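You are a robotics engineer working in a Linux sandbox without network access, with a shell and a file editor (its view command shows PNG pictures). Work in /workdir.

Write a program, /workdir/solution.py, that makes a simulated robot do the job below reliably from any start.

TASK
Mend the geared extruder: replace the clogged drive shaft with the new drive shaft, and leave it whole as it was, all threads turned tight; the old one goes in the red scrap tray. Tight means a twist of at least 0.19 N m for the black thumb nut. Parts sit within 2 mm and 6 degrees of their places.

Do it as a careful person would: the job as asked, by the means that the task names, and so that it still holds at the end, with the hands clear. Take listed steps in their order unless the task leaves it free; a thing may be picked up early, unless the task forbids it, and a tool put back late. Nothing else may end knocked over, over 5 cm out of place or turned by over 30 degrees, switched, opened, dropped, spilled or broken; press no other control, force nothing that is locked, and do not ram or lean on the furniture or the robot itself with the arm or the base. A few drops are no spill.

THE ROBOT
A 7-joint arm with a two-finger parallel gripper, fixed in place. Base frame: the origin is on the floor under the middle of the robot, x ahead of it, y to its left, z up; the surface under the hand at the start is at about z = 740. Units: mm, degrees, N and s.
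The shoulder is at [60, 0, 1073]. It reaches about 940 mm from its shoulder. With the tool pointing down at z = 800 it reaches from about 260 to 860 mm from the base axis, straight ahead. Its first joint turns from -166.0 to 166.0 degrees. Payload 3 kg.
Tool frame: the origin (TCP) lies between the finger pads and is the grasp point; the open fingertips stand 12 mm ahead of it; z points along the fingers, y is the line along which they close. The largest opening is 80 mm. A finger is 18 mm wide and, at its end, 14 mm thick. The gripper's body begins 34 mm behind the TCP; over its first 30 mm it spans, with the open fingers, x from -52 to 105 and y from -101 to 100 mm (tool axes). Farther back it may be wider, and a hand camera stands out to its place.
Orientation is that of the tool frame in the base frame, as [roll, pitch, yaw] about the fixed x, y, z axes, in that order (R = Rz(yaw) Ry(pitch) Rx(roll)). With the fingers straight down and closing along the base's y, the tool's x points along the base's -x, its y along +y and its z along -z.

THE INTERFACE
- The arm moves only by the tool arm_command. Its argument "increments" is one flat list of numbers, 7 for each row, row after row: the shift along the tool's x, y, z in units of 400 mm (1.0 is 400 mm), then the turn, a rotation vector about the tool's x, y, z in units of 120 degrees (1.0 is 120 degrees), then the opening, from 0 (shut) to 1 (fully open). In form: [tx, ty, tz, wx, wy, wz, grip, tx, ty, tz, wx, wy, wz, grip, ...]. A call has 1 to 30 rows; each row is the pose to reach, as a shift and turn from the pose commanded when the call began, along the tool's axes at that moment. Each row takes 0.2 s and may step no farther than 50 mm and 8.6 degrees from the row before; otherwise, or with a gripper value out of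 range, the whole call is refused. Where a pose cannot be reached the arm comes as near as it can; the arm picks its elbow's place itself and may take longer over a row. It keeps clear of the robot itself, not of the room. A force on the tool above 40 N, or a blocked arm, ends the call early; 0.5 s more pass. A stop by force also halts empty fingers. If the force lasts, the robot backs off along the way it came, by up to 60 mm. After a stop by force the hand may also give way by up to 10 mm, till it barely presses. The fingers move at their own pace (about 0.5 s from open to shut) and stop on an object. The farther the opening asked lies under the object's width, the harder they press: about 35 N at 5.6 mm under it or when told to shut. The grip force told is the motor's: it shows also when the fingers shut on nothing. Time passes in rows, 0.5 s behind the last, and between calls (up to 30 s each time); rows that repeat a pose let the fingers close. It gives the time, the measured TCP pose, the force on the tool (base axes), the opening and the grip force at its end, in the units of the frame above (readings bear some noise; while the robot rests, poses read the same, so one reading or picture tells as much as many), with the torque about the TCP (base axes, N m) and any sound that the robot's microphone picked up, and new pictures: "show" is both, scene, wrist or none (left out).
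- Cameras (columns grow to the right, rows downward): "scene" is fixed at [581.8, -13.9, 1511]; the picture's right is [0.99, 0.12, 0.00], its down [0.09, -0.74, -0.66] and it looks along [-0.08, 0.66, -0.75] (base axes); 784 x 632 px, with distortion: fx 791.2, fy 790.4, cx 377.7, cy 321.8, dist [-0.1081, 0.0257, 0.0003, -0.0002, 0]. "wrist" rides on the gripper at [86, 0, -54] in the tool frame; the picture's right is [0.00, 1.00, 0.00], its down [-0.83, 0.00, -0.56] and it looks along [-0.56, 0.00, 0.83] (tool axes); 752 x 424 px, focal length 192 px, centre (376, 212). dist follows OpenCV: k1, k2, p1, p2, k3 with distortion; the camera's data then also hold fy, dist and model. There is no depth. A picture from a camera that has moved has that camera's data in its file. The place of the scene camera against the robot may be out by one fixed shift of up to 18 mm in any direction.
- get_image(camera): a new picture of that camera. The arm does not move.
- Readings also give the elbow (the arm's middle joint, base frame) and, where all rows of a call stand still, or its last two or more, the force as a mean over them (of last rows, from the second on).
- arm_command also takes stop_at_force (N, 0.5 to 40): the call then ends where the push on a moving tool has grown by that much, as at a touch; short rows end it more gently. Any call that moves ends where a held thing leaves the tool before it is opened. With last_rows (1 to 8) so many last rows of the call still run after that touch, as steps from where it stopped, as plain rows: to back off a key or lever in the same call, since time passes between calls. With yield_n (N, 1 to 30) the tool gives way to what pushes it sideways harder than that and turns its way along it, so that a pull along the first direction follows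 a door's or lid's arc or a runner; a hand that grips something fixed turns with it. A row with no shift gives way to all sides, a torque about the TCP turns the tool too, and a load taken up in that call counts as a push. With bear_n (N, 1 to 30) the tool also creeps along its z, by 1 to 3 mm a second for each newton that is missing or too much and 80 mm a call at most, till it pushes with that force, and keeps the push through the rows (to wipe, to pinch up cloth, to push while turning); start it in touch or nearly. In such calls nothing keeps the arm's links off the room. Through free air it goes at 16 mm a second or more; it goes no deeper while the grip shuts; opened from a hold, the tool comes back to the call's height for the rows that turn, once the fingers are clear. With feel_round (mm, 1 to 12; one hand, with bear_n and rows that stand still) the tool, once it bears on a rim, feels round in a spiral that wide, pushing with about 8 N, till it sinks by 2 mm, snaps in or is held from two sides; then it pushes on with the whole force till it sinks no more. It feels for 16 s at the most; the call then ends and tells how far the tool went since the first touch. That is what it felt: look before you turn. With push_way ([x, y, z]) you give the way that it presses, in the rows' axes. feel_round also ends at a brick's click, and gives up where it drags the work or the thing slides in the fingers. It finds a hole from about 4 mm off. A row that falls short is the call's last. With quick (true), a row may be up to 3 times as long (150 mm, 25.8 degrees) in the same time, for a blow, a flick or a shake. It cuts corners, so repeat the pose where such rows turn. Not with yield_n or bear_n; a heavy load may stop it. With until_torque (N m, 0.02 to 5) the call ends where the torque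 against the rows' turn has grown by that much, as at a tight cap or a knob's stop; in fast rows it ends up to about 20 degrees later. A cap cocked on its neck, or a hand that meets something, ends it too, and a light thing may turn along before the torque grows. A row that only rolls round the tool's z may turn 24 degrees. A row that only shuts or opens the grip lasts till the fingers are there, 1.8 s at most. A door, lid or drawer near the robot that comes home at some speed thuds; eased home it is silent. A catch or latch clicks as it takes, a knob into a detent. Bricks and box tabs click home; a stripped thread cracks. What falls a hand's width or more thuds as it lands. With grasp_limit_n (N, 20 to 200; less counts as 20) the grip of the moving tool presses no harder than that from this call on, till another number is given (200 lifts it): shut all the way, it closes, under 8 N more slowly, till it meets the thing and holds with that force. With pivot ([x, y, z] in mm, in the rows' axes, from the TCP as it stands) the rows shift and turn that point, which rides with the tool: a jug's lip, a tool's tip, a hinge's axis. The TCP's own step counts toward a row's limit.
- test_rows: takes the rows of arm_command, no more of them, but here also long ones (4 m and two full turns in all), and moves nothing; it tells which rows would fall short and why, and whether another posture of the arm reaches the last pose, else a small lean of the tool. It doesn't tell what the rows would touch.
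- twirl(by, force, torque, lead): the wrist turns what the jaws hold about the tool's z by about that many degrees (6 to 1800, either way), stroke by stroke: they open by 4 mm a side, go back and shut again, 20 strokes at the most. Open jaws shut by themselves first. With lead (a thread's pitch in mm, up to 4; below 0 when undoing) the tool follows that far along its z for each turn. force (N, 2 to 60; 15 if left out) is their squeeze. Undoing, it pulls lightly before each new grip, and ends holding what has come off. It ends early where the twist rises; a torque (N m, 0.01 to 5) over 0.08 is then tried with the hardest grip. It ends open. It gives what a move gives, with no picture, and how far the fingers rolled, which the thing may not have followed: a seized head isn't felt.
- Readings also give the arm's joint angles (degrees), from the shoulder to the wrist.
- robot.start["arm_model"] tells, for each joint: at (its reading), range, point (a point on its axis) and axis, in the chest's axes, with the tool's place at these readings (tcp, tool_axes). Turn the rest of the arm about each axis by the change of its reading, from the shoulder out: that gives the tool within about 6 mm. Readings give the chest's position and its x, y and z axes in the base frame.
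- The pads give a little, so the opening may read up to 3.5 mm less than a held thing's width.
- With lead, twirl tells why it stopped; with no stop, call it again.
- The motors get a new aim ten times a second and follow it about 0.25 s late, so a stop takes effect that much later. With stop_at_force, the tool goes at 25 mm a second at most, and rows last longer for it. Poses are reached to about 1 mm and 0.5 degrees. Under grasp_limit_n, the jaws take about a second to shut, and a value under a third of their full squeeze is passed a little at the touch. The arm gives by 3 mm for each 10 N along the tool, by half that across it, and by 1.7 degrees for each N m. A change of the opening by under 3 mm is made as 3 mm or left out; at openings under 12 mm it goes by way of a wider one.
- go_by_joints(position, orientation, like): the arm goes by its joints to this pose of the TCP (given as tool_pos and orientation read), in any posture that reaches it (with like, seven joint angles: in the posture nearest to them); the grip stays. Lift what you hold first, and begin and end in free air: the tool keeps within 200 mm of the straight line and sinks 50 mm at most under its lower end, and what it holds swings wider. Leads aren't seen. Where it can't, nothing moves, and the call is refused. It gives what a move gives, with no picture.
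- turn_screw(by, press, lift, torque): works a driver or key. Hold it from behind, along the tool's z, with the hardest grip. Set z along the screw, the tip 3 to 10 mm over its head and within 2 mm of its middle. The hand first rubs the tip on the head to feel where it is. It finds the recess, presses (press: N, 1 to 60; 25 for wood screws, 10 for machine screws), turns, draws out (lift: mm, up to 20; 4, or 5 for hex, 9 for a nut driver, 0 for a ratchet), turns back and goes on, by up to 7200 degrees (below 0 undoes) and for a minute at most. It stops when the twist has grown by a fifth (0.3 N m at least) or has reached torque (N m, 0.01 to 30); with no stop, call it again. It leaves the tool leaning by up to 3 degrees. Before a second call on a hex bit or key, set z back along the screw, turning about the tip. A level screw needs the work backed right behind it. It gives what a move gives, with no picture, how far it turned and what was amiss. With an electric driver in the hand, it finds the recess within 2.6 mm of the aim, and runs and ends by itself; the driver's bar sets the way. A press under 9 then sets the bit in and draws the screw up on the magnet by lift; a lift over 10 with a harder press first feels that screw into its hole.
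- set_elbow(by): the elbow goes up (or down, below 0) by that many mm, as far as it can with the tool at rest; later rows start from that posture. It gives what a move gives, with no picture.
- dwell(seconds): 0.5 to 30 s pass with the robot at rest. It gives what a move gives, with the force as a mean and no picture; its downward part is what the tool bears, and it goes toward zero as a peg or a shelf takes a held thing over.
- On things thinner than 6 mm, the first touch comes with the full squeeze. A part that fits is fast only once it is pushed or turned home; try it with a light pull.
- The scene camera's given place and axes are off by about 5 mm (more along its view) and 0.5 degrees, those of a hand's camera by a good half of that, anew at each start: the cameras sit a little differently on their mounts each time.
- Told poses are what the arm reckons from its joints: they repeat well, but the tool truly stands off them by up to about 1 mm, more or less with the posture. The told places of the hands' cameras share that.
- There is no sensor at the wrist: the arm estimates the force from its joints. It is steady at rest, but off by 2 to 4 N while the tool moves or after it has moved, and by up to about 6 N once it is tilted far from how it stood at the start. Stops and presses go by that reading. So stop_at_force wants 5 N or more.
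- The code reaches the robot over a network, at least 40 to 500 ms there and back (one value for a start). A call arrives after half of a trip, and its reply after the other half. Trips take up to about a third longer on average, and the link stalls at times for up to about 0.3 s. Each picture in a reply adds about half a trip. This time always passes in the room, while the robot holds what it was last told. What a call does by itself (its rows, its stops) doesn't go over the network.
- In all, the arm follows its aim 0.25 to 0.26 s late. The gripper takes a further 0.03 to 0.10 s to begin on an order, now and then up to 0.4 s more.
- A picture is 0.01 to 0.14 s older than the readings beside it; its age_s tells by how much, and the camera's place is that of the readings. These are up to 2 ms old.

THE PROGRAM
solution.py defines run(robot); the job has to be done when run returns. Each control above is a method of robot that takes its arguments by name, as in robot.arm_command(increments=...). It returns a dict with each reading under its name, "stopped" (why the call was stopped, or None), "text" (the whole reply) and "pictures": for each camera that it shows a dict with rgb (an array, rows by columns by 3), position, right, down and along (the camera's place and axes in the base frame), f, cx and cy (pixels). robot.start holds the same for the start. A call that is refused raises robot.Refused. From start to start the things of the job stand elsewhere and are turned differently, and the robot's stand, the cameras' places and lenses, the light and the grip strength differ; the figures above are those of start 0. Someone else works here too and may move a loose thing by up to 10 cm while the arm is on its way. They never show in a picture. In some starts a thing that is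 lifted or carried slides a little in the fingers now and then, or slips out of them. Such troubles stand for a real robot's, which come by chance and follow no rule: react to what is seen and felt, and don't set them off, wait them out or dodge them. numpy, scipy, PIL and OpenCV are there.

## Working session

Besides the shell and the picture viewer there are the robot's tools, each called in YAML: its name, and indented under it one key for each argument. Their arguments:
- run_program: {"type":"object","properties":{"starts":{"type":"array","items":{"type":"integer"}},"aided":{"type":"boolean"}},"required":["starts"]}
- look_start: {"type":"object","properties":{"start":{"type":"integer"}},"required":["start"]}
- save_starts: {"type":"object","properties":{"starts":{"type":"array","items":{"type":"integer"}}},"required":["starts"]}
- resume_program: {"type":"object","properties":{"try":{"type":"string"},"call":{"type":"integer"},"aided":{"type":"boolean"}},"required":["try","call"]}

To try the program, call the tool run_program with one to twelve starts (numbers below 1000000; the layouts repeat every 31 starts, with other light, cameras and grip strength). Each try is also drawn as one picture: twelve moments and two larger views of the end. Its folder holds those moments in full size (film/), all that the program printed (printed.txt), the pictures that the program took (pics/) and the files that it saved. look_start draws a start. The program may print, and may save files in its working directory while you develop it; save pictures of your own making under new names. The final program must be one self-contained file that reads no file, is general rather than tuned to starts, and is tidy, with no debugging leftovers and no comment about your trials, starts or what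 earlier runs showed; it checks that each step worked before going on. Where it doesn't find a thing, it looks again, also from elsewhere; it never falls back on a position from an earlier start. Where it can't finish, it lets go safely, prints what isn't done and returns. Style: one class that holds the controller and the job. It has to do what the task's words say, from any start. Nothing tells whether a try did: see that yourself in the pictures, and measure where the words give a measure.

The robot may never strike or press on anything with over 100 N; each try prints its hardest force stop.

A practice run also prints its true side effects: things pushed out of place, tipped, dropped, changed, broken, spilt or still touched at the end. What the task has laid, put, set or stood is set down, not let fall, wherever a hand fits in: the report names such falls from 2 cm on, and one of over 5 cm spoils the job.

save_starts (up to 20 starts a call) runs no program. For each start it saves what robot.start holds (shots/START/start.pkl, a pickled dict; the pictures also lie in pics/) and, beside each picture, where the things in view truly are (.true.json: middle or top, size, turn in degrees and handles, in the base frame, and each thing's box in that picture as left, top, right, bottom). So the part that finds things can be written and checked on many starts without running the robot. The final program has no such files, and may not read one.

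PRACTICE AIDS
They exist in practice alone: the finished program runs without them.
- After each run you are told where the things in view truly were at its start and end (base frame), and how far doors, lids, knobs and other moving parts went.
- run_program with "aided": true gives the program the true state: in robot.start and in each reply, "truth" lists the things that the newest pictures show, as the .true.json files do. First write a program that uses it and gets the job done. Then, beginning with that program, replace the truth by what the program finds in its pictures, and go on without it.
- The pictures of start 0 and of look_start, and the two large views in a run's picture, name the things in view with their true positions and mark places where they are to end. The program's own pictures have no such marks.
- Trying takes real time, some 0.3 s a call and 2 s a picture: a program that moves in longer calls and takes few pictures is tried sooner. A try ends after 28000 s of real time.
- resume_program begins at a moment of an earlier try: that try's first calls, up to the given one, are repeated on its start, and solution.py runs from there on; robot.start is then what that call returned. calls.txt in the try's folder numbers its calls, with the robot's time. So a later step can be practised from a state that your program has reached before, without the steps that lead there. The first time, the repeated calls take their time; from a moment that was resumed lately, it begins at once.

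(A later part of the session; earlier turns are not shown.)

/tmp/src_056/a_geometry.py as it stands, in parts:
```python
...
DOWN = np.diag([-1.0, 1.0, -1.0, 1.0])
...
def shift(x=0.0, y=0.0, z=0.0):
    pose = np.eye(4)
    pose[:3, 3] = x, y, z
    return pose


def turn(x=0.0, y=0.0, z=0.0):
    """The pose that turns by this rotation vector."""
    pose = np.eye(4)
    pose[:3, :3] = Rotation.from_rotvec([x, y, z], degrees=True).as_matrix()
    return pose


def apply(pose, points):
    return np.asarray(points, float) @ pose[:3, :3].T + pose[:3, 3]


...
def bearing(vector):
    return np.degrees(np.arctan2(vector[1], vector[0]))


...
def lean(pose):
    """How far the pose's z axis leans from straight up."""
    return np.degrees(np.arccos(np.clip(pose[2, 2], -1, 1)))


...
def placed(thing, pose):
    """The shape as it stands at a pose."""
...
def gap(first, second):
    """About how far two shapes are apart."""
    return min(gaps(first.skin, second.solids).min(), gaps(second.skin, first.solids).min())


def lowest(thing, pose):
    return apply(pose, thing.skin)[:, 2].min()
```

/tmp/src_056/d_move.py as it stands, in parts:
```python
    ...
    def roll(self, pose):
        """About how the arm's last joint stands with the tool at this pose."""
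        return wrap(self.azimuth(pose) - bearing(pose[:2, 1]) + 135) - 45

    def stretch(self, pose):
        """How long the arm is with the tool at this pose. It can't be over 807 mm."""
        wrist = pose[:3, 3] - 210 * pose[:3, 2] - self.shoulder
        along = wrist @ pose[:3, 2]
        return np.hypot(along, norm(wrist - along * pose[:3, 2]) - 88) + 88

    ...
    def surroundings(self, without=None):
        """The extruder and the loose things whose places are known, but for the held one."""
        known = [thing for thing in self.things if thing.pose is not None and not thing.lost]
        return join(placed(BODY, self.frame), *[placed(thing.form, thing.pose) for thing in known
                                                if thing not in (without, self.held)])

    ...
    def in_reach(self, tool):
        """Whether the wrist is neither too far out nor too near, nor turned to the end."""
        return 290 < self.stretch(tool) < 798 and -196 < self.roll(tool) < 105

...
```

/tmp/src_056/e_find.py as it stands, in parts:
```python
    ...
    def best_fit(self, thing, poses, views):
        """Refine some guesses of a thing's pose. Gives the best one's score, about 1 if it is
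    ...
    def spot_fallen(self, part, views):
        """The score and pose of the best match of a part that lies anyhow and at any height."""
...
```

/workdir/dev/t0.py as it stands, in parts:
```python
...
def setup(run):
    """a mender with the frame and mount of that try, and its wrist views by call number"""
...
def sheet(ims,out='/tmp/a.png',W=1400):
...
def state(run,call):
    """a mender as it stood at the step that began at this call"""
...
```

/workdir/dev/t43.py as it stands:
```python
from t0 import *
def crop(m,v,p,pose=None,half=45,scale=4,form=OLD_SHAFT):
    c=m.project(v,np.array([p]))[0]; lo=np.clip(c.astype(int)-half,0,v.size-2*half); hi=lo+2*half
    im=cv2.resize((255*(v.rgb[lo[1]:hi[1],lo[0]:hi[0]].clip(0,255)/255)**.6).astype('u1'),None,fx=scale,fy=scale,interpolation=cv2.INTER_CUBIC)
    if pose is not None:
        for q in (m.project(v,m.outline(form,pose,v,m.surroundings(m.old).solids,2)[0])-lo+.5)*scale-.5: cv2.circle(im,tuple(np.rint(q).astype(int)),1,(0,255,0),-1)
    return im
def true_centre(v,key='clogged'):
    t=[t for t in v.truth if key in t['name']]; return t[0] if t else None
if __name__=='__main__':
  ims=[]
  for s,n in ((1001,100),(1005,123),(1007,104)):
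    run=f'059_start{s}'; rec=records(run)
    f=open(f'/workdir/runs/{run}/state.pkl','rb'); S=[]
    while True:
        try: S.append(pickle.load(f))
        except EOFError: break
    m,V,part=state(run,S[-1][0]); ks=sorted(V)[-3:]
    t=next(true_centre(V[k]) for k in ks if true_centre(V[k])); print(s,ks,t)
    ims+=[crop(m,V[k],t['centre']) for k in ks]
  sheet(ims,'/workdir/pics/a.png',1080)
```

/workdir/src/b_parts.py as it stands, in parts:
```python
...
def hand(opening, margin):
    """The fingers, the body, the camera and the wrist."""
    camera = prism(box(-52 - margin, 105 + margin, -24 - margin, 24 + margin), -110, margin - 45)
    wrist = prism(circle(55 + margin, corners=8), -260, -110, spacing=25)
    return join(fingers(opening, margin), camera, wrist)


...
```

run_program:
  starts: [1100,1102,1104,1106,1108,1110]
  aided: true

```text
start 1100: the program ran to its end; ended at 1206 s after 332 calls; force stops 0; side effects: none; picture: runs/066_start1100/film.png
truly, at the start (base frame, mm): idler bearing middle [437.0, 508.0, 775.0], turned -45.0 degrees; new drive shaft middle [253.0, 647.0, 775.0], turned -39.0 degrees; green bearing cover middle [453.0, 523.0, 791.0], turned -45.0 degrees; small white gear middle [481.0, 552.0, 807.0], turned 45.0 degrees; big white gear middle [453.0, 523.0, 808.0], turned -45.0 degrees; black thumb nut middle [409.0, 567.0, 803.0], turned -45.0 degrees; black thumb nut middle [496.0, 479.0, 803.0], turned -45.0 degrees; clogged drive shaft middle [453.0, 523.0, 790.0], turned -45.0 degrees; red scrap tray top [608.0, 389.0, 744.0], turned -45.0 degrees; brown pizza box right front ear middle [628.0, 85.0, 741.0], turned to -0.0 degrees (shut 90.0, open 0.0); brown pizza box inner wall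 middle [664.0, 198.0, 741.0], turned to 0.0 degrees (shut 90.0, open 0.0); brown pizza box wall top middle [684.0, 179.0, 741.0], turned to -0.0 degrees (shut 90.0, open 0.0); brown pizza box front wall middle [704.0, 159.0, 741.0], turned to -0.0 degrees (shut 90.0, open 0.0); brown pizza box right side middle [707.0, 5.0, 741.0], turned to 0.0 degrees (shut 90.0, open 0.0); red scrap tray middle [608.0, 389.0, 754.0], turned -45.0 degrees
truly, at the end (base frame, mm): idler bearing middle [437.0, 507.0, 775.0], turned -39.0 degrees; new drive shaft middle [253.0, 647.0, 775.0], turned -39.0 degrees; green bearing cover middle [359.0, 428.0, 745.0], turned -43.0 degrees; small white gear middle [481.0, 552.0, 807.0], turned 45.0 degrees; big white gear middle [301.0, 369.0, 752.0], turned -60.0 degrees; black thumb nut middle [281.0, 546.0, 747.0], turned -157.0 degrees; black thumb nut middle [482.0, 382.0, 747.0], turned 156.0 degrees; clogged drive shaft middle [611.0, 390.0, 753.0], turned -45.0 degrees; red scrap tray top [608.0, 389.0, 744.0], turned -45.0 degrees; red scrap tray middle [608.0, 389.0, 754.0], turned -45.0 degrees; brown pizza box inner wall middle [664.0, 198.0, 741.0], turned to 0.0 degrees (shut 90.0, open 0.0); brown pizza box wall top middle [684.0, 179.0, 741.0], turned to -0.0 degrees (shut 90.0, open 0.0); brown pizza box left front ear middle [778.0, 235.0, 741.0], turned to -0.0 degrees (shut 90.0, open 0.0); brown pizza box front wall middle [704.0, 159.0, 741.0], turned to -0.0 degrees (shut 90.0, open 0.0); brown pizza box right front ear middle [628.0, 85.0, 741.0], turned to -0.0 degrees (shut 90.0, open 0.0); red printed pulley middle [884.0, 262.0, 748.0], turned -45.0 degrees
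truly, parts that move: brown pizza box right front ear turns from 90 (shut) to 0 (open) degrees: -0 at the start, -0 to -0 on the way, -0 at the end; brown pizza box inner wall turns from 90 (shut) to 0 (open) degrees: 0 at the start, 0 to 0 on the way, 0 at the end; brown pizza box wall top turns from 90 (shut) to 0 (open) degrees: -0 at the start, -0 to -0 on the way, -0 at the end; brown pizza box front wall turns from 90 (shut) to 0 (open) degrees: -0 at the start, -0 to -0 on the way, -0 at the end; brown pizza box right side turns from 90 (shut) to 0 (open) degrees: 0 at the start, 0 to 0 on the way, 0 at the end; brown pizza box left front ear turns from 90 (shut) to 0 (open) degrees: -0 at the start, -0 to -0 on the way, -0 at the end
FALL 0 far 70 call 97 tip [ 38. -39.  31.] axis [-1.   -0.    0.05] ok, mishaps 3
FALL 1 far 0 call 185 tip [21.  6. 36.] axis [-0.97 -0.22 -0.07] ok, mishaps 3
FALL 2 far 0 call 273 tip [-13.  -1.  30.] axis [0.95 0.07 0.32] ok, mishaps 0
FALL 3 far 25 call 308 tip [   6. -179.   13.] axis [-0.31  0.95 -0.03] ok, mishaps 0
t 1205.9 calls 332 cpu 285

start 1102: the program ran to its end; ended at 953 s after 267 calls; force stops 9, the hardest at 60 N; side effects: none; picture: runs/066_start1102/film.png
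truly, at the start (base frame, mm): idler bearing middle [437.0, 508.0, 775.0], turned -45.0 degrees; new drive shaft middle [475.0, 331.0, 775.0], turned 32.0 degrees; green bearing cover middle [453.0, 523.0, 791.0], turned -45.0 degrees; small white gear middle [481.0, 552.0, 807.0], turned 45.0 degrees; big white gear middle [453.0, 523.0, 808.0], turned -45.0 degrees; black thumb nut middle [409.0, 567.0, 803.0], turned -45.0 degrees; black thumb nut middle [496.0, 479.0, 803.0], turned -45.0 degrees; clogged drive shaft middle [453.0, 523.0, 790.0], turned -45.0 degrees; red scrap tray top [608.0, 389.0, 744.0], turned -45.0 degrees; brown pizza box right front ear middle [628.0, 85.0, 741.0], turned to -0.0 degrees (shut 90.0, open 0.0); brown pizza box right side middle [707.0, 5.0, 741.0], turned to 0.0 degrees (shut 90.0, open 0.0); brown pizza box inner wall middle [664.0, 198.0, 741.0], turned to 0.0 degrees (shut 90.0, open 0.0); brown pizza box wall top middle [684.0, 179.0, 741.0], turned to -0.0 degrees (shut 90.0, open 0.0); brown pizza box front wall middle [704.0, 159.0, 741.0], turned to -0.0 degrees (shut 90.0, open 0.0)
truly, at the end (base frame, mm): idler bearing middle [437.0, 507.0, 775.0], turned -42.0 degrees; new drive shaft middle [475.0, 331.0, 775.0], turned 32.0 degrees; green bearing cover middle [343.0, 442.0, 745.0], turned -16.0 degrees; small white gear middle [481.0, 552.0, 807.0], turned 45.0 degrees; big white gear middle [307.0, 373.0, 752.0], turned -45.0 degrees; black thumb nut middle [281.0, 547.0, 747.0], turned -154.0 degrees; black thumb nut middle [418.0, 346.0, 747.0], turned -67.0 degrees; clogged drive shaft middle [446.0, 532.0, 773.0], turned -151.0 degrees; red scrap tray top [608.0, 389.0, 744.0], turned -45.0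 degrees; red scrap tray middle [608.0, 389.0, 754.0], turned -45.0 degrees; orange shaft holder middle [343.0, 654.0, 747.0], turned -45.0 degrees; leaflet middle [561.0, 770.0, 873.0], turned -43.0 degrees; brown pizza box inner wall middle [664.0, 198.0, 741.0], turned to 0.0 degrees (shut 90.0, open 0.0); narrow terminal block middle [222.0, 754.0, 754.0], turned -45.0 degrees; brown pizza box wall top middle [684.0, 179.0, 741.0], turned to -0.0 degrees (shut 90.0, open 0.0); wide terminal block middle [198.0, 778.0, 754.0], turned -45.0 degrees
truly, parts that move: brown pizza box right front ear turns from 90 (shut) to 0 (open) degrees: -0 at the start, -0 to -0 on the way, -0 at the end; brown pizza box right side turns from 90 (shut) to 0 (open) degrees: 0 at the start, 0 to 0 on the way, 0 at the end; brown pizza box inner wall turns from 90 (shut) to 0 (open) degrees: 0 at the start, 0 to 0 on the way, 0 at the end; brown pizza box wall top turns from 90 (shut) to 0 (open) degrees: -0 at the start, -0 to -0 on the way, -0 at the end; brown pizza box front wall turns from 90 (shut) to 0 (open) degrees: -0 at the start, -0 to -0 on the way, -0 at the end; brown pizza box left front ear turns from 90 (shut) to 0 (open) degrees: -0 at the start, -0 to -0 on the way, -0 at the end
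FALL 0 far 25 call 104 tip [29. 94. 12.] axis [-0.06 -0.97  0.23] ok, mishaps 1
FALL 1 far 10 call 159 tip [ 27. -11.  42.] axis [ 0.4   0.88 -0.26] ok, mishaps 0
FALL 2 far 45 call 195 tip [ 55. -82.   9.] axis [-0.96  0.27  0.03] ok, mishaps 1
FALL 3 far 70 call 247 tip [-12.   4.  34.] axis [ 0.99 -0.16  0.07] FAILED too many mishaps with the clogged drive shaft
t 953.0 calls 267 cpu 199

start 1104: the program ran to its end; ended at 1221 s after 339 calls; force stops 1, the hardest at 40 N; side effects: none; picture: runs/066_start1104/film.png
truly, at the start (base frame, mm): idler bearing middle [0.0, 668.0, 775.0], turned 0.0 degrees; new drive shaft middle [-130.0, 589.0, 775.0], turned 9.0 degrees; green bearing cover middle [0.0, 690.0, 791.0], turned 0.0 degrees; small white gear middle [0.0, 731.0, 807.0], turned 90.0 degrees; big white gear middle [0.0, 690.0, 808.0], turned 0.0 degrees; black thumb nut middle [-62.0, 690.0, 803.0], turned 0.0 degrees; black thumb nut middle [62.0, 690.0, 803.0], turned 0.0 degrees; clogged drive shaft middle [0.0, 690.0, 790.0], turned 0.0 degrees; red scrap tray top [205.0, 705.0, 744.0], turned 0.0 degrees; brown pizza box right front ear middle [434.0, 504.0, 741.0], turned to -0.0 degrees (shut 90.0, open 0.0); brown pizza box inner wall middle [380.0, 610.0, 741.0], turned to 0.0 degrees (shut 90.0, open 0.0); brown pizza box wall top middle [407.0, 610.0, 741.0], turned to -0.0 degrees (shut 90.0, open 0.0); red scrap tray middle [205.0, 705.0, 754.0], turned 0.0 degrees
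truly, at the end (base frame, mm): idler bearing middle [0.0, 667.0, 775.0], turned -7.0 degrees; new drive shaft middle [-130.0, 589.0, 775.0], turned 9.0 degrees; green bearing cover middle [20.0, 555.0, 745.0], turned -30.0 degrees; small white gear middle [0.0, 731.0, 807.0], turned 88.0 degrees; big white gear middle [-15.0, 409.0, 752.0], turned 0.0 degrees; black thumb nut middle [-179.0, 555.0, 747.0], turned -30.0 degrees; black thumb nut middle [141.0, 586.0, 747.0], turned -171.0 degrees; clogged drive shaft middle [201.0, 704.0, 753.0], turned -2.0 degrees; red scrap tray top [205.0, 705.0, 744.0], turned 0.0 degrees; red scrap tray middle [205.0, 705.0, 754.0], turned 0.0 degrees; brown pizza box inner wall middle [380.0, 610.0, 741.0], turned to 0.0 degrees (shut 90.0, open 0.0); brown pizza box left front ear middle [434.0, 716.0, 741.0], turned to -0.0 degrees (shut 90.0, open 0.0); brown pizza box wall top middle [407.0, 610.0, 741.0], turned to -0.0 degrees (shut 90.0, open 0.0); leaflet middle [-26.0, 938.0, 873.0], turned -7.0 degrees; brown pizza box front wall middle [435.0, 610.0, 741.0], turned to -0.0 degrees (shut 90.0, open 0.0); red printed pulley middle [490.0, 810.0, 748.0], turned 0.0 degrees
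truly, parts that move: brown pizza box right front ear turns from 90 (shut) to 0 (open) degrees: -0 at the start, -0 to -0 on the way, -0 at the end; brown pizza box inner wall turns from 90 (shut) to 0 (open) degrees: 0 at the start, 0 to 0 on the way, 0 at the end; brown pizza box wall top turns from 90 (shut) to 0 (open) degrees: -0 at the start, -0 to -0 on the way, -0 at the end; brown pizza box left front ear turns from 90 (shut) to 0 (open) degrees: -0 at the start, -0 to -0 on the way, -0 at the end; brown pizza box front wall turns from 90 (shut) to 0 (open) degrees: -0 at the start, -0 to -0 on the way, -0 at the end
FALL 0 far 0 call 104 tip [-5. -4. 35.] axis [ 0.83  0.55 -0.02] ok, mishaps 6
FALL 1 far 0 call 229 tip [-1. 18. 32.] axis [-0.14 -0.93  0.35] ok, mishaps 0
FALL 2 far 70 call 262 tip [ 5. -8. 36.] axis [ 0.66  0.75 -0.04] ok, mishaps 1
FALL 3 far 25 call 315 tip [ 12. -77.   9.] axis [ 0.06 -0.99  0.14] ok, mishaps 0
t 1221.0 calls 339 cpu 369

start 1106: the program ran to its end; ended at 775 s after 154 calls; force stops 0; side effects: ex shaft worn was dropped, not set down; picture: runs/066_start1106/film.png
truly, at the start (base frame, mm): idler bearing middle [0.0, 718.0, 775.0], turned 0.0 degrees; new drive shaft middle [-43.0, 607.0, 775.0], turned 71.0 degrees; green bearing cover middle [0.0, 740.0, 791.0], turned 0.0 degrees; small white gear middle [0.0, 781.0, 807.0], turned 90.0 degrees; big white gear middle [0.0, 740.0, 808.0], turned 0.0 degrees; black thumb nut middle [-62.0, 740.0, 803.0], turned 0.0 degrees; black thumb nut middle [62.0, 740.0, 803.0], turned 0.0 degrees; clogged drive shaft middle [0.0, 740.0, 790.0], turned 0.0 degrees; red scrap tray top [205.0, 755.0, 744.0], turned 0.0 degrees
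truly, at the end (base frame, mm): idler bearing middle [0.0, 718.0, 775.0], turned 0.0 degrees; new drive shaft middle [-43.0, 607.0, 775.0], turned 71.0 degrees; green bearing cover middle [80.0, 590.0, 745.0], turned -90.0 degrees; small white gear middle [0.0, 781.0, 807.0], turned 90.0 degrees; big white gear middle [-1.0, 531.0, 752.0], turned -1.0 degrees; black thumb nut middle [-159.0, 635.0, 747.0], turned -159.0 degrees; black thumb nut middle [141.0, 634.0, 747.0], turned 180.0 degrees; clogged drive shaft middle [43.0, 814.0, 757.0], turned -3.0 degrees; red scrap tray top [205.0, 755.0, 744.0], turned 0.0 degrees; leaflet middle [-2.0, 999.0, 873.0], turned -18.0 degrees; red scrap tray middle [205.0, 755.0, 754.0], turned 0.0 degrees; orange shaft holder middle [-170.0, 755.0, 747.0], turned 0.0 degrees; brown pizza box inner wall middle [380.0, 660.0, 741.0], turned to 0.0 degrees (shut 90.0, open 0.0); narrow terminal block middle [-326.0, 740.0, 754.0], turned 0.0 degrees; white thumb nut middle [-345.0, 835.0, 747.0], turned 0.0 degrees; brown pizza box wall top middle [407.0, 660.0, 741.0], turned to -0.0 degrees (shut 90.0, open 0.0)
truly, parts that move: brown pizza box inner wall turns from 90 (shut) to 0 (open) degrees: 0 at the start, 0 to 0 on the way, 0 at the end; brown pizza box wall top turns from 90 (shut) to 0 (open) degrees: -0 at the start, -0 to -0 on the way, -0 at the end; brown pizza box left front ear turns from 90 (shut) to 0 (open) degrees: -0 at the start, -0 to -0 on the way, -0 at the end; brown pizza box front wall turns from 90 (shut) to 0 (open) degrees: -0 at the start, -0 to -0 on the way, -0 at the end; brown pizza box right front ear turns from 90 (shut) to 0 (open) degrees: -0 at the start, -0 to -0 on the way, -0 at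 the end
FALL 0 far 45 call 111 tip [40. 40. 19.] axis [ 0.06  1.   -0.03] FAILED too many mishaps with the clogged drive shaft
t 774.7 calls 154 cpu 209

start 1108: the program ran to its end; ended at 1123 s after 267 calls; force stops 0; side effects: ex shaft worn was dropped, not set down; picture: runs/066_start1108/film.png
truly, at the start (base frame, mm): idler bearing middle [543.0, 543.0, 775.0], turned -45.0 degrees; new drive shaft middle [661.0, 583.0, 775.0], turned 133.0 degrees; green bearing cover middle [559.0, 559.0, 791.0], turned -45.0 degrees; small white gear middle [587.0, 587.0, 807.0], turned 45.0 degrees; big white gear middle [559.0, 559.0, 808.0], turned -45.0 degrees; black thumb nut middle [515.0, 602.0, 803.0], turned -45.0 degrees; black thumb nut middle [602.0, 515.0, 803.0], turned -45.0 degrees; clogged drive shaft middle [559.0, 559.0, 790.0], turned -45.0 degrees; red scrap tray top [714.0, 424.0, 744.0], turned -45.0 degrees; brown pizza box right front ear middle [734.0, 120.0, 741.0], turned to -0.0 degrees (shut 90.0, open 0.0)
truly, at the end (base frame, mm): idler bearing middle [543.0, 543.0, 775.0], turned -44.0 degrees; new drive shaft middle [478.0, 338.0, 775.0], turned 129.0 degrees; green bearing cover middle [463.0, 463.0, 745.0], turned -47.0 degrees; small white gear middle [587.0, 587.0, 807.0], turned 45.0 degrees; big white gear middle [410.0, 412.0, 752.0], turned -46.0 degrees; black thumb nut middle [385.0, 583.0, 747.0], turned 125.0 degrees; black thumb nut middle [585.0, 385.0, 747.0], turned 131.0 degrees; clogged drive shaft middle [596.0, 559.0, 766.0], turned 148.0 degrees; red scrap tray top [714.0, 424.0, 744.0], turned -45.0 degrees; leaflet middle [658.0, 784.0, 873.0], turned -44.0 degrees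; red scrap tray middle [714.0, 424.0, 754.0], turned -45.0 degrees; orange shaft holder middle [449.0, 689.0, 747.0], turned -45.0 degrees; brown pizza box inner wall middle [771.0, 234.0, 741.0], turned to 0.0 degrees (shut 90.0, open 0.0); narrow terminal block middle [328.0, 789.0, 754.0], turned -45.0 degrees; white thumb nut middle [382.0, 870.0, 747.0], turned -45.0 degrees; brown pizza box wall top middle [790.0, 214.0, 741.0], turned to -0.0 degrees (shut 90.0, open 0.0)
truly, parts that move: brown pizza box right front ear turns from 90 (shut) to 0 (open) degrees: -0 at the start, -0 to -0 on the way, -0 at the end; brown pizza box inner wall turns from 90 (shut) to 0 (open) degrees: 0 at the start, 0 to 0 on the way, 0 at the end; brown pizza box wall top turns from 90 (shut) to 0 (open) degrees: -0 at the start, -0 to -0 on the way, -0 at the end; brown pizza box left front ear turns from 90 (shut) to 0 (open) degrees: -0 at the start, -0 to -0 on the way, -0 at the end; brown pizza box front wall turns from 90 (shut) to 0 (open) degrees: -0 at the start, -0 to -0 on the way, -0 at the end
FALL 0 far 45 call 114 tip [ 71. -83.  10.] axis [ 0.87 -0.5  -0.04] ok, mishaps 1
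FALL 1 far 0 call 160 tip [-1. 18. 35.] axis [ 0.4  -0.91  0.05] ok, mishaps 0
setup 2 the clogged drive shaft slipped out of the fingers
FALL 3 far 70 call 208 tip [41. 55.  9.] axis [-0.43 -0.8   0.42] FAILED too many mishaps with the clogged drive shaft
t 1123.0 calls 267 cpu 300

start 1110: the program ran to its end; ended at 1162 s after 269 calls; force stops 0; side effects: ex shaft worn was dropped, not set down; picture: runs/066_start1110/film.png
truly, at the start (base frame, mm): idler bearing middle [472.0, -614.0, 775.0], turned -135.0 degrees; new drive shaft middle [372.0, -576.0, 775.0], turned 1.0 degrees; green bearing cover middle [488.0, -629.0, 791.0], turned -135.0 degrees; small white gear middle [517.0, -658.0, 807.0], turned -45.0 degrees; big white gear middle [488.0, -629.0, 808.0], turned -135.0 degrees; black thumb nut middle [532.0, -585.0, 803.0], turned -135.0 degrees; black thumb nut middle [444.0, -673.0, 803.0], turned -135.0 degrees; clogged drive shaft middle [488.0, -629.0, 790.0], turned -135.0 degrees; red scrap tray top [354.0, -785.0, 744.0], turned -135.0 degrees
truly, at the end (base frame, mm): idler bearing middle [472.0, -613.0, 775.0], turned -131.0 degrees; new drive shaft middle [372.0, -576.0, 775.0], turned 1.0 degrees; green bearing cover middle [440.0, -465.0, 745.0], turned 135.0 degrees; small white gear middle [517.0, -658.0, 807.0], turned -45.0 degrees; big white gear middle [339.0, -482.0, 752.0], turned -135.0 degrees; black thumb nut middle [512.0, -456.0, 747.0], turned 62.0 degrees; black thumb nut middle [314.0, -654.0, 747.0], turned 97.0 degrees; clogged drive shaft middle [483.0, -640.0, 775.0], turned 149.0 degrees; red scrap tray top [354.0, -785.0, 744.0], turned -135.0 degrees; red scrap tray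 middle [354.0, -785.0, 754.0], turned -135.0 degrees; orange shaft holder middle [619.0, -520.0, 747.0], turned -135.0 degrees; leaflet middle [689.0, -889.0, 873.0], turned -136.0 degrees; brown pizza box inner wall middle [163.0, -841.0, 741.0], turned to 0.0 degrees (shut 90.0, open 0.0); narrow terminal block middle [718.0, -399.0, 754.0], turned -135.0 degrees; brown pizza box wall top middle [143.0, -861.0, 741.0], turned to -0.0 degrees (shut 90.0, open 0.0); brown pizza box left front ear middle [200.0, -954.0, 741.0], turned to -0.0 degrees (shut 90.0, open 0.0)
truly, parts that move: brown pizza box inner wall turns from 90 (shut) to 0 (open) degrees: 0 at the start, 0 to 0 on the way, 0 at the end; brown pizza box wall top turns from 90 (shut) to 0 (open) degrees: -0 at the start, -0 to -0 on the way, -0 at the end; brown pizza box right front ear turns from 90 (shut) to 0 (open) degrees: -0 at the start, -0 to -0 on the way, -0 at the end; brown pizza box left front ear turns from 90 (shut) to 0 (open) degrees: -0 at the start, -0 to -0 on the way, -0 at the end; brown pizza box front wall turns from 90 (shut) to 0 (open) degrees: -0 at the start, -0 to -0 on the way, -0 at the end
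FALL 0 far 0 call 97 tip [-0. 18. 36.] axis [-0.36 -0.93 -0.04] ok, mishaps 0
FALL 1 far 70 call 131 tip [-8. -5. 36.] axis [ 0.8   0.6  -0.03] ok, mishaps 3
FALL 2 far 0 call 226 tip [44. 12. 36.] axis [-0.97 -0.23 -0.03] FAILED too many mishaps with the clogged drive shaft
t 1161.7 calls 269 cpu 366
```

```bash
cd /workdir; dev/lq 066_start1102 238 40; echo; dev/lq 066_start1106 104 22; echo; dev/lq 066_start1108 200 22; echo; dev/lq 066_start1110 218 22
```

```text
238 DROP 3 70
239 run>EXPERIMENT [110.5 -0.5 138.7] op 13.8 
240 EXPERIMENT>set_jaws [110.3 -0.5 138.7] op 20.0 
247 SPOT shaft 0.32 [284.4 96. 3.6] lean 81.8 err [260.7 87.2 -24.7] tilt 96
247 SPOT_FALLEN shaft 0.39 [-12.1 3.6 34.4] lean 86.0 err [31.8 -4.1 3.6] tilt 96
250 CONFIRM shaft 0.57 [-11.3 3.2 33.6] lean 85.1 err [32.5 -4.7 3.4] tilt 96
252 low [35.3 -3.9 40.7] op 21.8 
253 shut [ 34.1 -10.2 40.5] op 6.0 
254 move>follow [ 34.1 -10.2 40.6] op 5.5 stopped in row 3: the force on the tool passed its limit at 
254 SAY stopped in row 3: the force on the tool passed its limit at 46 N (the readings are from after the sto
255 move>follow [ 34. -10.2 40.6] op 4.9 stopped in row 3: the force on the tool passed its limit at 
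255 SAY stopped in row 3: the force on the tool passed its limit at 44 N (the readings are from after the sto
256 move>follow [ 34. -10.1 40.6] op 4.4 stopped in row 3: the force on the tool passed its limit at 
256 SAY stopped in row 3: the force on the tool passed its limit at 52 N (the readings are from after the sto
257 move>follow [ 34. -10.1 40.6] op 3.9 stopped in row 3: the force on the tool passed its limit at 
257 SAY stopped in row 3: the force on the tool passed its limit at 46 N (the readings are from after the sto
258 move>follow [ 33.9 -10. 40.6] op 3.9 stopped in row 3: the force on the tool passed its limit at 
258 SAY stopped in row 3: the force on the tool passed its limit at 45 N (the readings are from after the sto
259 move>follow [ 33.9 -10. 40.7] op 3.9 stopped in row 3: the force on the tool passed its limit at 
259 SAY stopped in row 3: the force on the tool passed its limit at 45 N (the readings are from after the sto
260 move>follow [ 33.9 -10. 40.7] op 3.9 stopped in row 3: the force on the tool passed its limit at 
260 SAY stopped in row 3: the force on the tool passed its limit at 59 N (the readings are from after the sto
261 move>follow [33.8 -9.9 40.7] op 3.9 stopped in row 3: the force on the tool passed its limit at 
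261 SAY stopped in row 3: the force on the tool passed its limit at 60 N (the readings are from after the sto
261 SAY FALL 3 far 70 call 247 tip [-12. 4. 34.] axis [ 0.99 -0.16 0.07] FAILED too many mishaps with the sha
263 move>follow [33.8 -9.9 40.7] op 3.9 stopped in row 2: the force on the tool passed its limit at 
264 low [33.8 -9.9 40.7] op 3.9 TOUCH 
267 SAY t 953.0 calls 267 cpu 199

105 SPOT shaft 0.28 [275.3 -14. 9.6] lean 89.9 err [ 202. -104.9 -7.5] tilt 90
105 SPOT_FALLEN shaft 0.25 [124.8 -3.1 80.9] lean 90.6 err [ 64.1 -107.6 63.3] tilt 90
111 SPOT shaft 0.34 [39.9 39.9 18.8] lean 91.8 err [-0.8 -0.7 0.5] tilt 90
111 SPOT_FALLEN shaft 0.31 [39.7 41.6 16.9] lean 105.5 err [-3.2 -0.1 -9.6] tilt 90
111 SAY no pose of the hand is both in reach and clear.
117 SPOT shaft 0.38 [40.2 39.4 18.5] lean 91.6 err [-0.5 -1.2 0.3] tilt 90
117 SAY no pose of the hand is both in reach and clear.
123 SPOT shaft 0.36 [40.1 39.8 17.3] lean 91.0 err [-0.4 -0.8 -0.5] tilt 90
123 SPOT_FALLEN shaft 0.37 [42.2 66.5 -0.8] lean 17.4 err [ -1.9 -18.7 15. ] tilt 90
123 SAY no pose of the hand is both in reach and clear.
129 SPOT shaft 0.36 [40.8 40.1 17.2] lean 93.8 err [-1.4 -0.5 -2.3] tilt 90
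129 SPOT_FALLEN shaft 0.35 [43.3 67.6 -3.8] lean 17.8 err [ -2.6 -17.5 11.9] tilt 90
129 SAY no pose of the hand is both in reach and clear.
135 SPOT shaft 0.34 [40. 40.8 15.7] lean 92.8 err [-1.9 0.2 -3.2] tilt 90
135 SPOT_FALLEN shaft 0.36 [41.6 66.6 -0.6] lean 17.3 err [ -2.2 -18.6 15.1] tilt 90
135 SAY no pose of the hand is both in reach and clear.
141 SPOT shaft 0.36 [40.5 39.7 18.1] lean 91.6 err [-0.5 -0.9 -0.1] tilt 90
141 SPOT_FALLEN shaft 0.33 [43.3 78. 18.8] lean 96.1 err [ -3. -31.2 -2.1] tilt 90
141 SAY no pose of the hand is both in reach and clear.
147 SPOT shaft 0.34 [40.3 39.6 18.3] lean 92.2 err [-0.7 -1. -0.3] tilt 90
147 SPOT_FALLEN shaft 0.36 [41.8 66.6 -1.8] lean 17.0 err [ -1.6 -18.5 14. ] tilt 90
147 SAY no pose of the hand is both in reach and clear.

200 run>EXPERIMENT [108.6 -9.6 138.2] op 14.3 
201 EXPERIMENT>set_jaws [108.6 -9.6 138.2] op 20.1 
208 SPOT shaft 0.25 [30.4 30.5 0. ] lean 0.0 err [3.7 2.9 8.5] tilt 67
208 SPOT_FALLEN shaft 0.39 [41. 55.3 9.3] lean 65.3 err [-0.4 0.1 -2.3] tilt 67
208 SAY no pose of the hand is both in reach and clear.
214 SPOT shaft 0.34 [-173.9 1.1 12.1] lean 85.4 err [-166.4 -22.5 -11.2] tilt 67
214 SPOT_FALLEN shaft 0.39 [41.2 55.3 12.2] lean 68.0 err [-0.7 -0.4 -0.9] tilt 67
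217 CONFIRM new drive shaft 0.44 [55.7 91.1 0. ] lean 0.0 err [ 0.2 0.5 -0.5] tilt 0
219 low [56. 90.7 56.2] op 21.4 
220 shut [56. 90.7 56.3] op 6.5 
224 GRIP new drive shaft 0.59 moved [-0.2 0.1 2. ] [-0.1 -1.1 0. ] err [-0.2 2.3 -1.9] tilt 0
227 low [ 99.9 -210.7 56.6] op 6.2 TOUCH 
229 SAY no pose of the hand is both in reach and clear.
236 SPOT shaft 0.26 [273.8 106.4 7.6] lean 86.0 err [224.8 52.6 -16. ] tilt 67
236 SPOT_FALLEN shaft 0.38 [41.3 55.2 12.5] lean 68.0 err [-0.8 -0.3 -0.6] tilt 67
236 SAY no pose of the hand is both in reach and clear.
242 SPOT shaft 0.33 [266.1 148.9 9.4] lean 82.7 err [232.5 87.9 -12.3] tilt 67
242 SPOT_FALLEN shaft 0.43 [42. 54.6 12.5] lean 67.1 err [-0.8 -0.3 -0. ] tilt 67
242 SAY no pose of the hand is both in reach and clear.
248 SPOT shaft 0.24 [-178.4 29.2 13.1] lean 93.9 err [-171.2 -4.7 -15.2] tilt 67
248 SPOT_FALLEN shaft 0.42 [41.8 55.4 12.9] lean 68.4 err [-0.6 -0.2 -0.4] tilt 67
248 SAY no pose of the hand is both in reach and clear.

218 run>EXPERIMENT [ 1.7 0.5 135.8] op 14.4 
219 EXPERIMENT>set_jaws [ 1.7 0.5 135.8] op 20.4 
226 SPOT shaft 0.3 [259.9 94. 0.2] lean 72.2 err [227.5 64.5 -24.3] tilt 90
226 SPOT_FALLEN shaft 0.46 [44.2 11.8 35.6] lean 91.5 err [-1.5 0.2 -0.4] tilt 90
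226 SAY no pose of the hand is both in reach and clear.
232 SPOT shaft 0.42 [266.7 239.4 10.3] lean 84.1 err [247.7 202.1 -21.3] tilt 90
232 SPOT_FALLEN shaft 0.46 [44.7 11.8 36.2] lean 92.6 err [-0.9 0.1 -0.4] tilt 90
232 SAY no pose of the hand is both in reach and clear.
238 SPOT shaft 0.42 [266. 241.5 9.8] lean 84.5 err [248. 204. -22.] tilt 90
238 SPOT_FALLEN shaft 0.44 [44.5 11.9 35.7] lean 91.7 err [-1.1 0.1 -0.4] tilt 90
238 SAY no pose of the hand is both in reach and clear.
244 SPOT shaft 0.44 [265.1 240.4 10.6] lean 84.3 err [246.8 203. -21.1] tilt 90
244 SPOT_FALLEN shaft 0.45 [44.5 12.1 36. ] lean 92.3 err [-1. 0.2 -0.5] tilt 90
244 SAY no pose of the hand is both in reach and clear.
250 SPOT shaft 0.43 [264.6 242.8 10.6] lean 85.2 err [247.3 205.2 -21.5] tilt 90
250 SPOT_FALLEN shaft 0.44 [44.7 11.9 36.2] lean 92.7 err [-0.9 0.1 -0.6] tilt 90
250 SAY no pose of the hand is both in reach and clear.
256 SPOT shaft 0.42 [265.6 241.2 10.1] lean 84.8 err [247.8 203.7 -21.9] tilt 90
256 SPOT_FALLEN shaft 0.44 [44.6 11.9 36.4] lean 93.5 err [-1. 0.3 -0.8] tilt 90
256 SAY no pose of the hand is both in reach and clear.
262 SPOT shaft 0.43 [265.6 239.7 10.1] lean 84.2 err [247.2 202.2 -21.6] tilt 90
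262 SPOT_FALLEN shaft 0.46 [44.6 12. 35.9] lean 92.7 err [-1. 0.2 -0.8] tilt 90
```

```bash
cd /workdir/dev; cat > t49.py <<'E'
from t43 import *
for run,n in (('066_start1106',111),('066_start1108',242),('066_start1110',226),('060_start1018',198)):
    m,V,part=state(run,n); part=m.old
    level=part.pose@turn(z=bearing(part.pose[2,:2])); others=m.surroundings(part); R=[]
    for cost,hold,w in part.holds:
        tool=level@hold
        if lean(tool@DOWN)>50: continue
        for spare in (14,7):
            mine=hand(round(w+spare),0); g=min(gap(placed(mine,tool),others),lowest(mine,tool)-m.frame[2,3])
            R.append((round(g,1),spare,w,round(lean(tool@DOWN)),bool(m.in_reach(tool)),round(m.stretch(tool)),round(m.roll(tool)),(inv(m.frame)@tool)[:3,3].round().tolist()))
    print(run,(inv(m.frame)@part.pose)[:3,3].round(),(inv(m.frame)@part.pose)[:3,2].round(2))
    for r in sorted([r for r in R if r[4]],reverse=True)[:4]: print('  ',r)
    print('  out of reach:',sorted([r for r in R if not r[4]],reverse=True)[:2])
E
python3 t49.py
```

```text
066_start1106 [40. 40. 19.] [ 0.06  1.   -0.03]
   (np.float64(-5.9), 14, 7.5, 12, True, 793, 5, [43.0, 85.0, 25.0])
   (np.float64(-5.9), 14, 7.5, 12, True, 793, -175, [43.0, 85.0, 25.0])
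   (np.float64(-5.9), 7, 7.5, 12, True, 793, 5, [43.0, 85.0, 25.0])
   (np.float64(-5.9), 7, 7.5, 12, True, 793, -175, [43.0, 85.0, 25.0])
  out of reach: [(np.float64(8.5), 14, 7.5, 16, False, 893, 5, [43.0, 89.0, 25.0]), (np.float64(8.5), 7, 7.5, 16, False, 893, 5, [43.0, 89.0, 25.0])]
066_start1108 [42. 55. 13.] [-0.47 -0.79  0.39]
   (np.float64(-4.7), 7, 7.5, 22, True, 700, 33, [10.0, 1.0, 45.0])
   (np.float64(-4.7), 7, 7.5, 22, True, 700, -147, [10.0, 1.0, 45.0])
   (np.float64(-5.1), 7, 7.5, 17, True, 755, 39, [14.0, 4.0, 45.0])
   (np.float64(-5.1), 7, 7.5, 17, True, 755, -141, [14.0, 4.0, 45.0])
  out of reach: [(np.float64(1.2), 7, 21, 27, False, 841, 106, [39.0, 43.0, 34.0]), (np.float64(1.2), 7, 21, 27, False, 841, -74, [39.0, 43.0, 34.0])]
066_start1110 [44. 12. 36.] [-0.97 -0.23 -0.03]
   (np.float64(0.1), 7, 21, 1, True, 779, -41, [23.0, 12.0, 51.0])
   (np.float64(-0.0), 14, 21, 1, True, 779, -41, [23.0, 12.0, 51.0])
   (np.float64(-0.0), 7, 21, 1, True, 778, -56, [22.0, 11.0, 51.0])
   (np.float64(-0.0), 7, 21, 1, True, 775, -56, [25.0, 7.0, 51.0])
  out of reach: [(np.float64(0.1), 7, 21, 1, False, 779, -221, [23.0, 12.0, 51.0]), (np.float64(-0.0), 14, 21, 1, False, 779, -221, [23.0, 12.0, 51.0])]
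060_start1018 [ 3. -9. 36.] [-0.62  0.79 -0.01]
   (np.float64(2.2), 14, 21, 1, True, 755, 12, [-9.0, 6.0, 51.0])
   (np.float64(2.2), 14, 21, 1, True, 755, -168, [-9.0, 6.0, 51.0])
   (np.float64(2.2), 7, 21, 1, True, 755, 12, [-9.0, 6.0, 51.0])
   (np.float64(2.2), 7, 21, 1, True, 755, -168, [-9.0, 6.0, 51.0])
  out of reach: [(np.float64(-5.1), 7, 7.5, 40, False, 846, -31, [-42.0, 42.0, 41.0]), (np.float64(-5.1), 7, 7.5, 40, False, 846, -211, [-42.0, 42.0, 41.0])]
```

```bash
cd /workdir/dev; cat > t50.py <<'E'
from t43 import *
ims=[]
for run,n in (('066_start1102',247),('066_start1110',226)):
    m,V,part=state(run,n); part=m.old
    ks=[k for k in sorted(V) if k<=n][-3:]
    ims+=[crop(m,V[k],apply(part.pose,[0,0,34]),part.pose,half=55,scale=4) for k in ks]
sheet(ims,'/workdir/pics/a.png',1320)
E
python3 t50.py
```

```text
(no output)
```

View /workdir/pics/a.png

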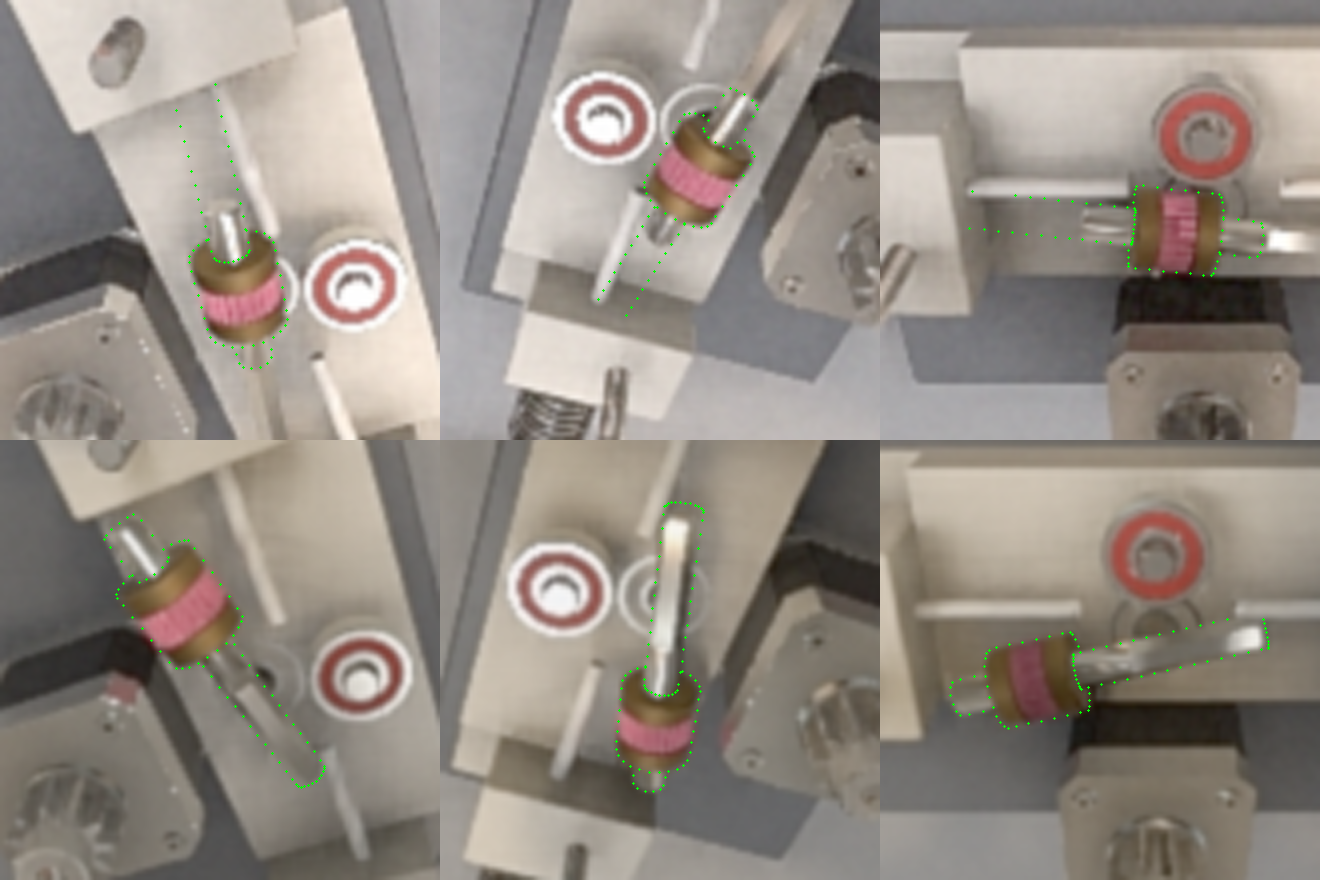

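```bash
cd /workdir/dev; cat > t51.py <<'E'
from t43 import *
FLIP=shift(z=37.7)@turn(y=180)
def rel(m,p): L=inv(m.frame)@p; return f'tip {L[:3,3].round()} ax {L[:3,2].round(2)}'
for run,n,mount in (('066_start1102',247,None),('061_start1018',26,'060_start1018')):
    m,V,part=state(run,n); part=m.old
    if mount: m.mount=setup(mount)[0].mount
    views=[V[k] for k in sorted(V) if k<=n][-3:]; part.lost=True
    s,p=m.spot_fallen(part,views); print(run,round(s,2),rel(m,p))
    s,p=m.best_fit(part,[p@FLIP],views); print('  flipped',round(s,2),p is not None and rel(m,p))
    s,p=m.best_fit(part,[p],views) if p is not None else (0,None); print('  again',round(s,2),p is not None and rel(m,p))
E
python3 t51.py
```

```text
066_start1102 0.9 tip [-12.   4.  34.] ax [ 0.98 -0.16  0.09]
  flipped 0.72 tip [25. -4. 36.] ax [-0.97  0.25 -0.07]
  again 0.69 tip [25. -4. 36.] ax [-0.97  0.25 -0.07]
061_start1018 0.65 tip [34. 25. 25.] ax [-0.48 -0.43  0.77]
  flipped 0.33 tip [15. 10. 53.] ax [ 0.52  0.37 -0.77]
  again 0.33 tip [15. 10. 53.] ax [ 0.52  0.37 -0.77]
```

```bash
cd /workdir/dev; cat ed.py; ls t4*.py; for f in t44.py t45.py; do echo "== $f"; cat $f; done
```

```text
def sub(f,a,b,n=1):
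    s=open(f).read(); assert a in s,(f,a); open(f,'w').write(s.replace(a,b) if n==0 else s.replace(a,b,n))
def between(f,a,b,new):
    s=open(f).read(); i=s.index(a); j=s.index(b,i) if b else len(s); open(f,'w').write(s[:i]+new+s[j:])
A,B,C,D,E,F=['/workdir/src/'+x+'.py' for x in('a_geometry','b_parts','c_see','d_move','e_find','f_job')]
H='/workdir/dev/hook.py'
t4.py
t40.py
t41.py
t42.py
t43.py
t44.py
t45.py
t46.py
t47.py
t48.py
t49.py
== t44.py
from t0 import *
from multiprocessing import Pool
def lying(tip,heading,z=35): return shift(tip[0],tip[1],z)@turn(z=heading)@turn(y=90)
real=[lying((3,-9),bearing((-.62,.79))),lying((-8,-10),bearing((.78,.63))),lying((10,18),bearing((-.59,-.81))),lying((25,-3),bearing((-.94,.35))),lying((-20,7),5),lying((-1,-2),bearing((.6,.8)))]
rng=np.random.default_rng(0); poses=[]
others=shape(solids=BODY.solids[2:],skin=BODY.skin)
while len(poses)<120:
    h=rng.uniform(0,360); c=np.array([rng.normal(0,14),rng.uniform(-34,18)]); P=lying(c-19*np.array([np.cos(np.radians(h)),np.sin(np.radians(h))]),h)
    if gaps(apply(P,OLD_SHAFT.skin),BODY.solids[2:]).min()>-0.3: poses.append(P)
def fam(width,ss,backs,spare,rolls=(0,15,-15),tilts=(90,70,110),ends=None):
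    out=[]
    for s,b,r,t in product(ss,backs,rolls,tilts):
        H=turn(z=r)@shift(0,0,s)@DOWN@turn(y=t)
        H=H@shift(z=-b) if ends is None else H@turn(z=90)@shift(ends,0,-b)
        out.append((H,width+spare))
    return out
F={}
def cap(skews,offs,spare,rolls=(0,15,-15)):
    return [(turn(z=r)@shift(0,0,19)@DOWN@turn(y=90)@turn(z=90+k)@shift(e,0,-15.5),18+abs(k)/5+spare) for r,k,e in product(rolls,skews,offs)]
F['rod14']=fam(7.5,(38,47,56,64),(4,8),14); F['hob14']=fam(18,(19,),(4,8),14); F['ends14']=cap([0],[0],14)
F['rodend14']=fam(7.5,(71,),(4,8),14); F['rod6']=fam(7.5,(38,47,56,64,71),(4,8),6)
F['hoboff14']=fam(18,(7,31),(8,),14)
F['off5']=cap([0],[5,-5],14); F['off8']=cap([0],[8,-8],14); F['off5n']=cap([0],[5,-5],6)
for k in (15,30,45):
    F[f'skew{k}']=cap([k,-k],[0],14); F[f'skew{k}off']=cap([k,-k],[5,-5],14)
def clear(P):
    out=[]
    for k,holds in F.items():
        best=-9
        for H,op in holds:
            T=P@H
            if lean(T@DOWN)>60: T=P@turn(z=180)@H
            assert lean(T@DOWN)<60
            f=fingers(round(op)); best=max(best,min(gap(placed(f,T),BODY),lowest(f,T)))
        out.append(best)
    return out
if __name__=='__main__':
    with Pool(2) as p: R=np.array(p.map(clear,real+poses))
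    np.set_printoptions(precision=0)
    for i,k in enumerate(F): print(f'{k:11}',R[:6,i].round(),'share>0: %.2f >1: %.2f'%((R[6:,i]>0).mean(),(R[6:,i]>1).mean()))
    names=list(F); have=[names.index(k) for k in ('rod14','hob14','ends14')]
    print('now',(R[6:,have].max(1)>0.5).mean())
    for _ in range(6):
        i=max(range(len(names)),key=lambda i:(R[:,have+[i]].max(1)>0.5).mean()); have.append(i); print('+',names[i],(R[6:,have].max(1)>0.5).mean().round(2),R[:6,have].max(1).round())
== t45.py
from t43 import *
m,V,part=state('061_start1018',26); m0,_=setup('060_start1018'); m.mount=m0.mount
ks=[k for k in sorted(V) if 20<k<=26]; t=next(true_centre(V[k]) for k in ks if true_centre(V[k])); print(ks,t)
sheet([crop(m,V[k],t['centre'],p,half=55,scale=3) for p in (None,part.pose) for k in ks],'/workdir/pics/a.png',990)
```

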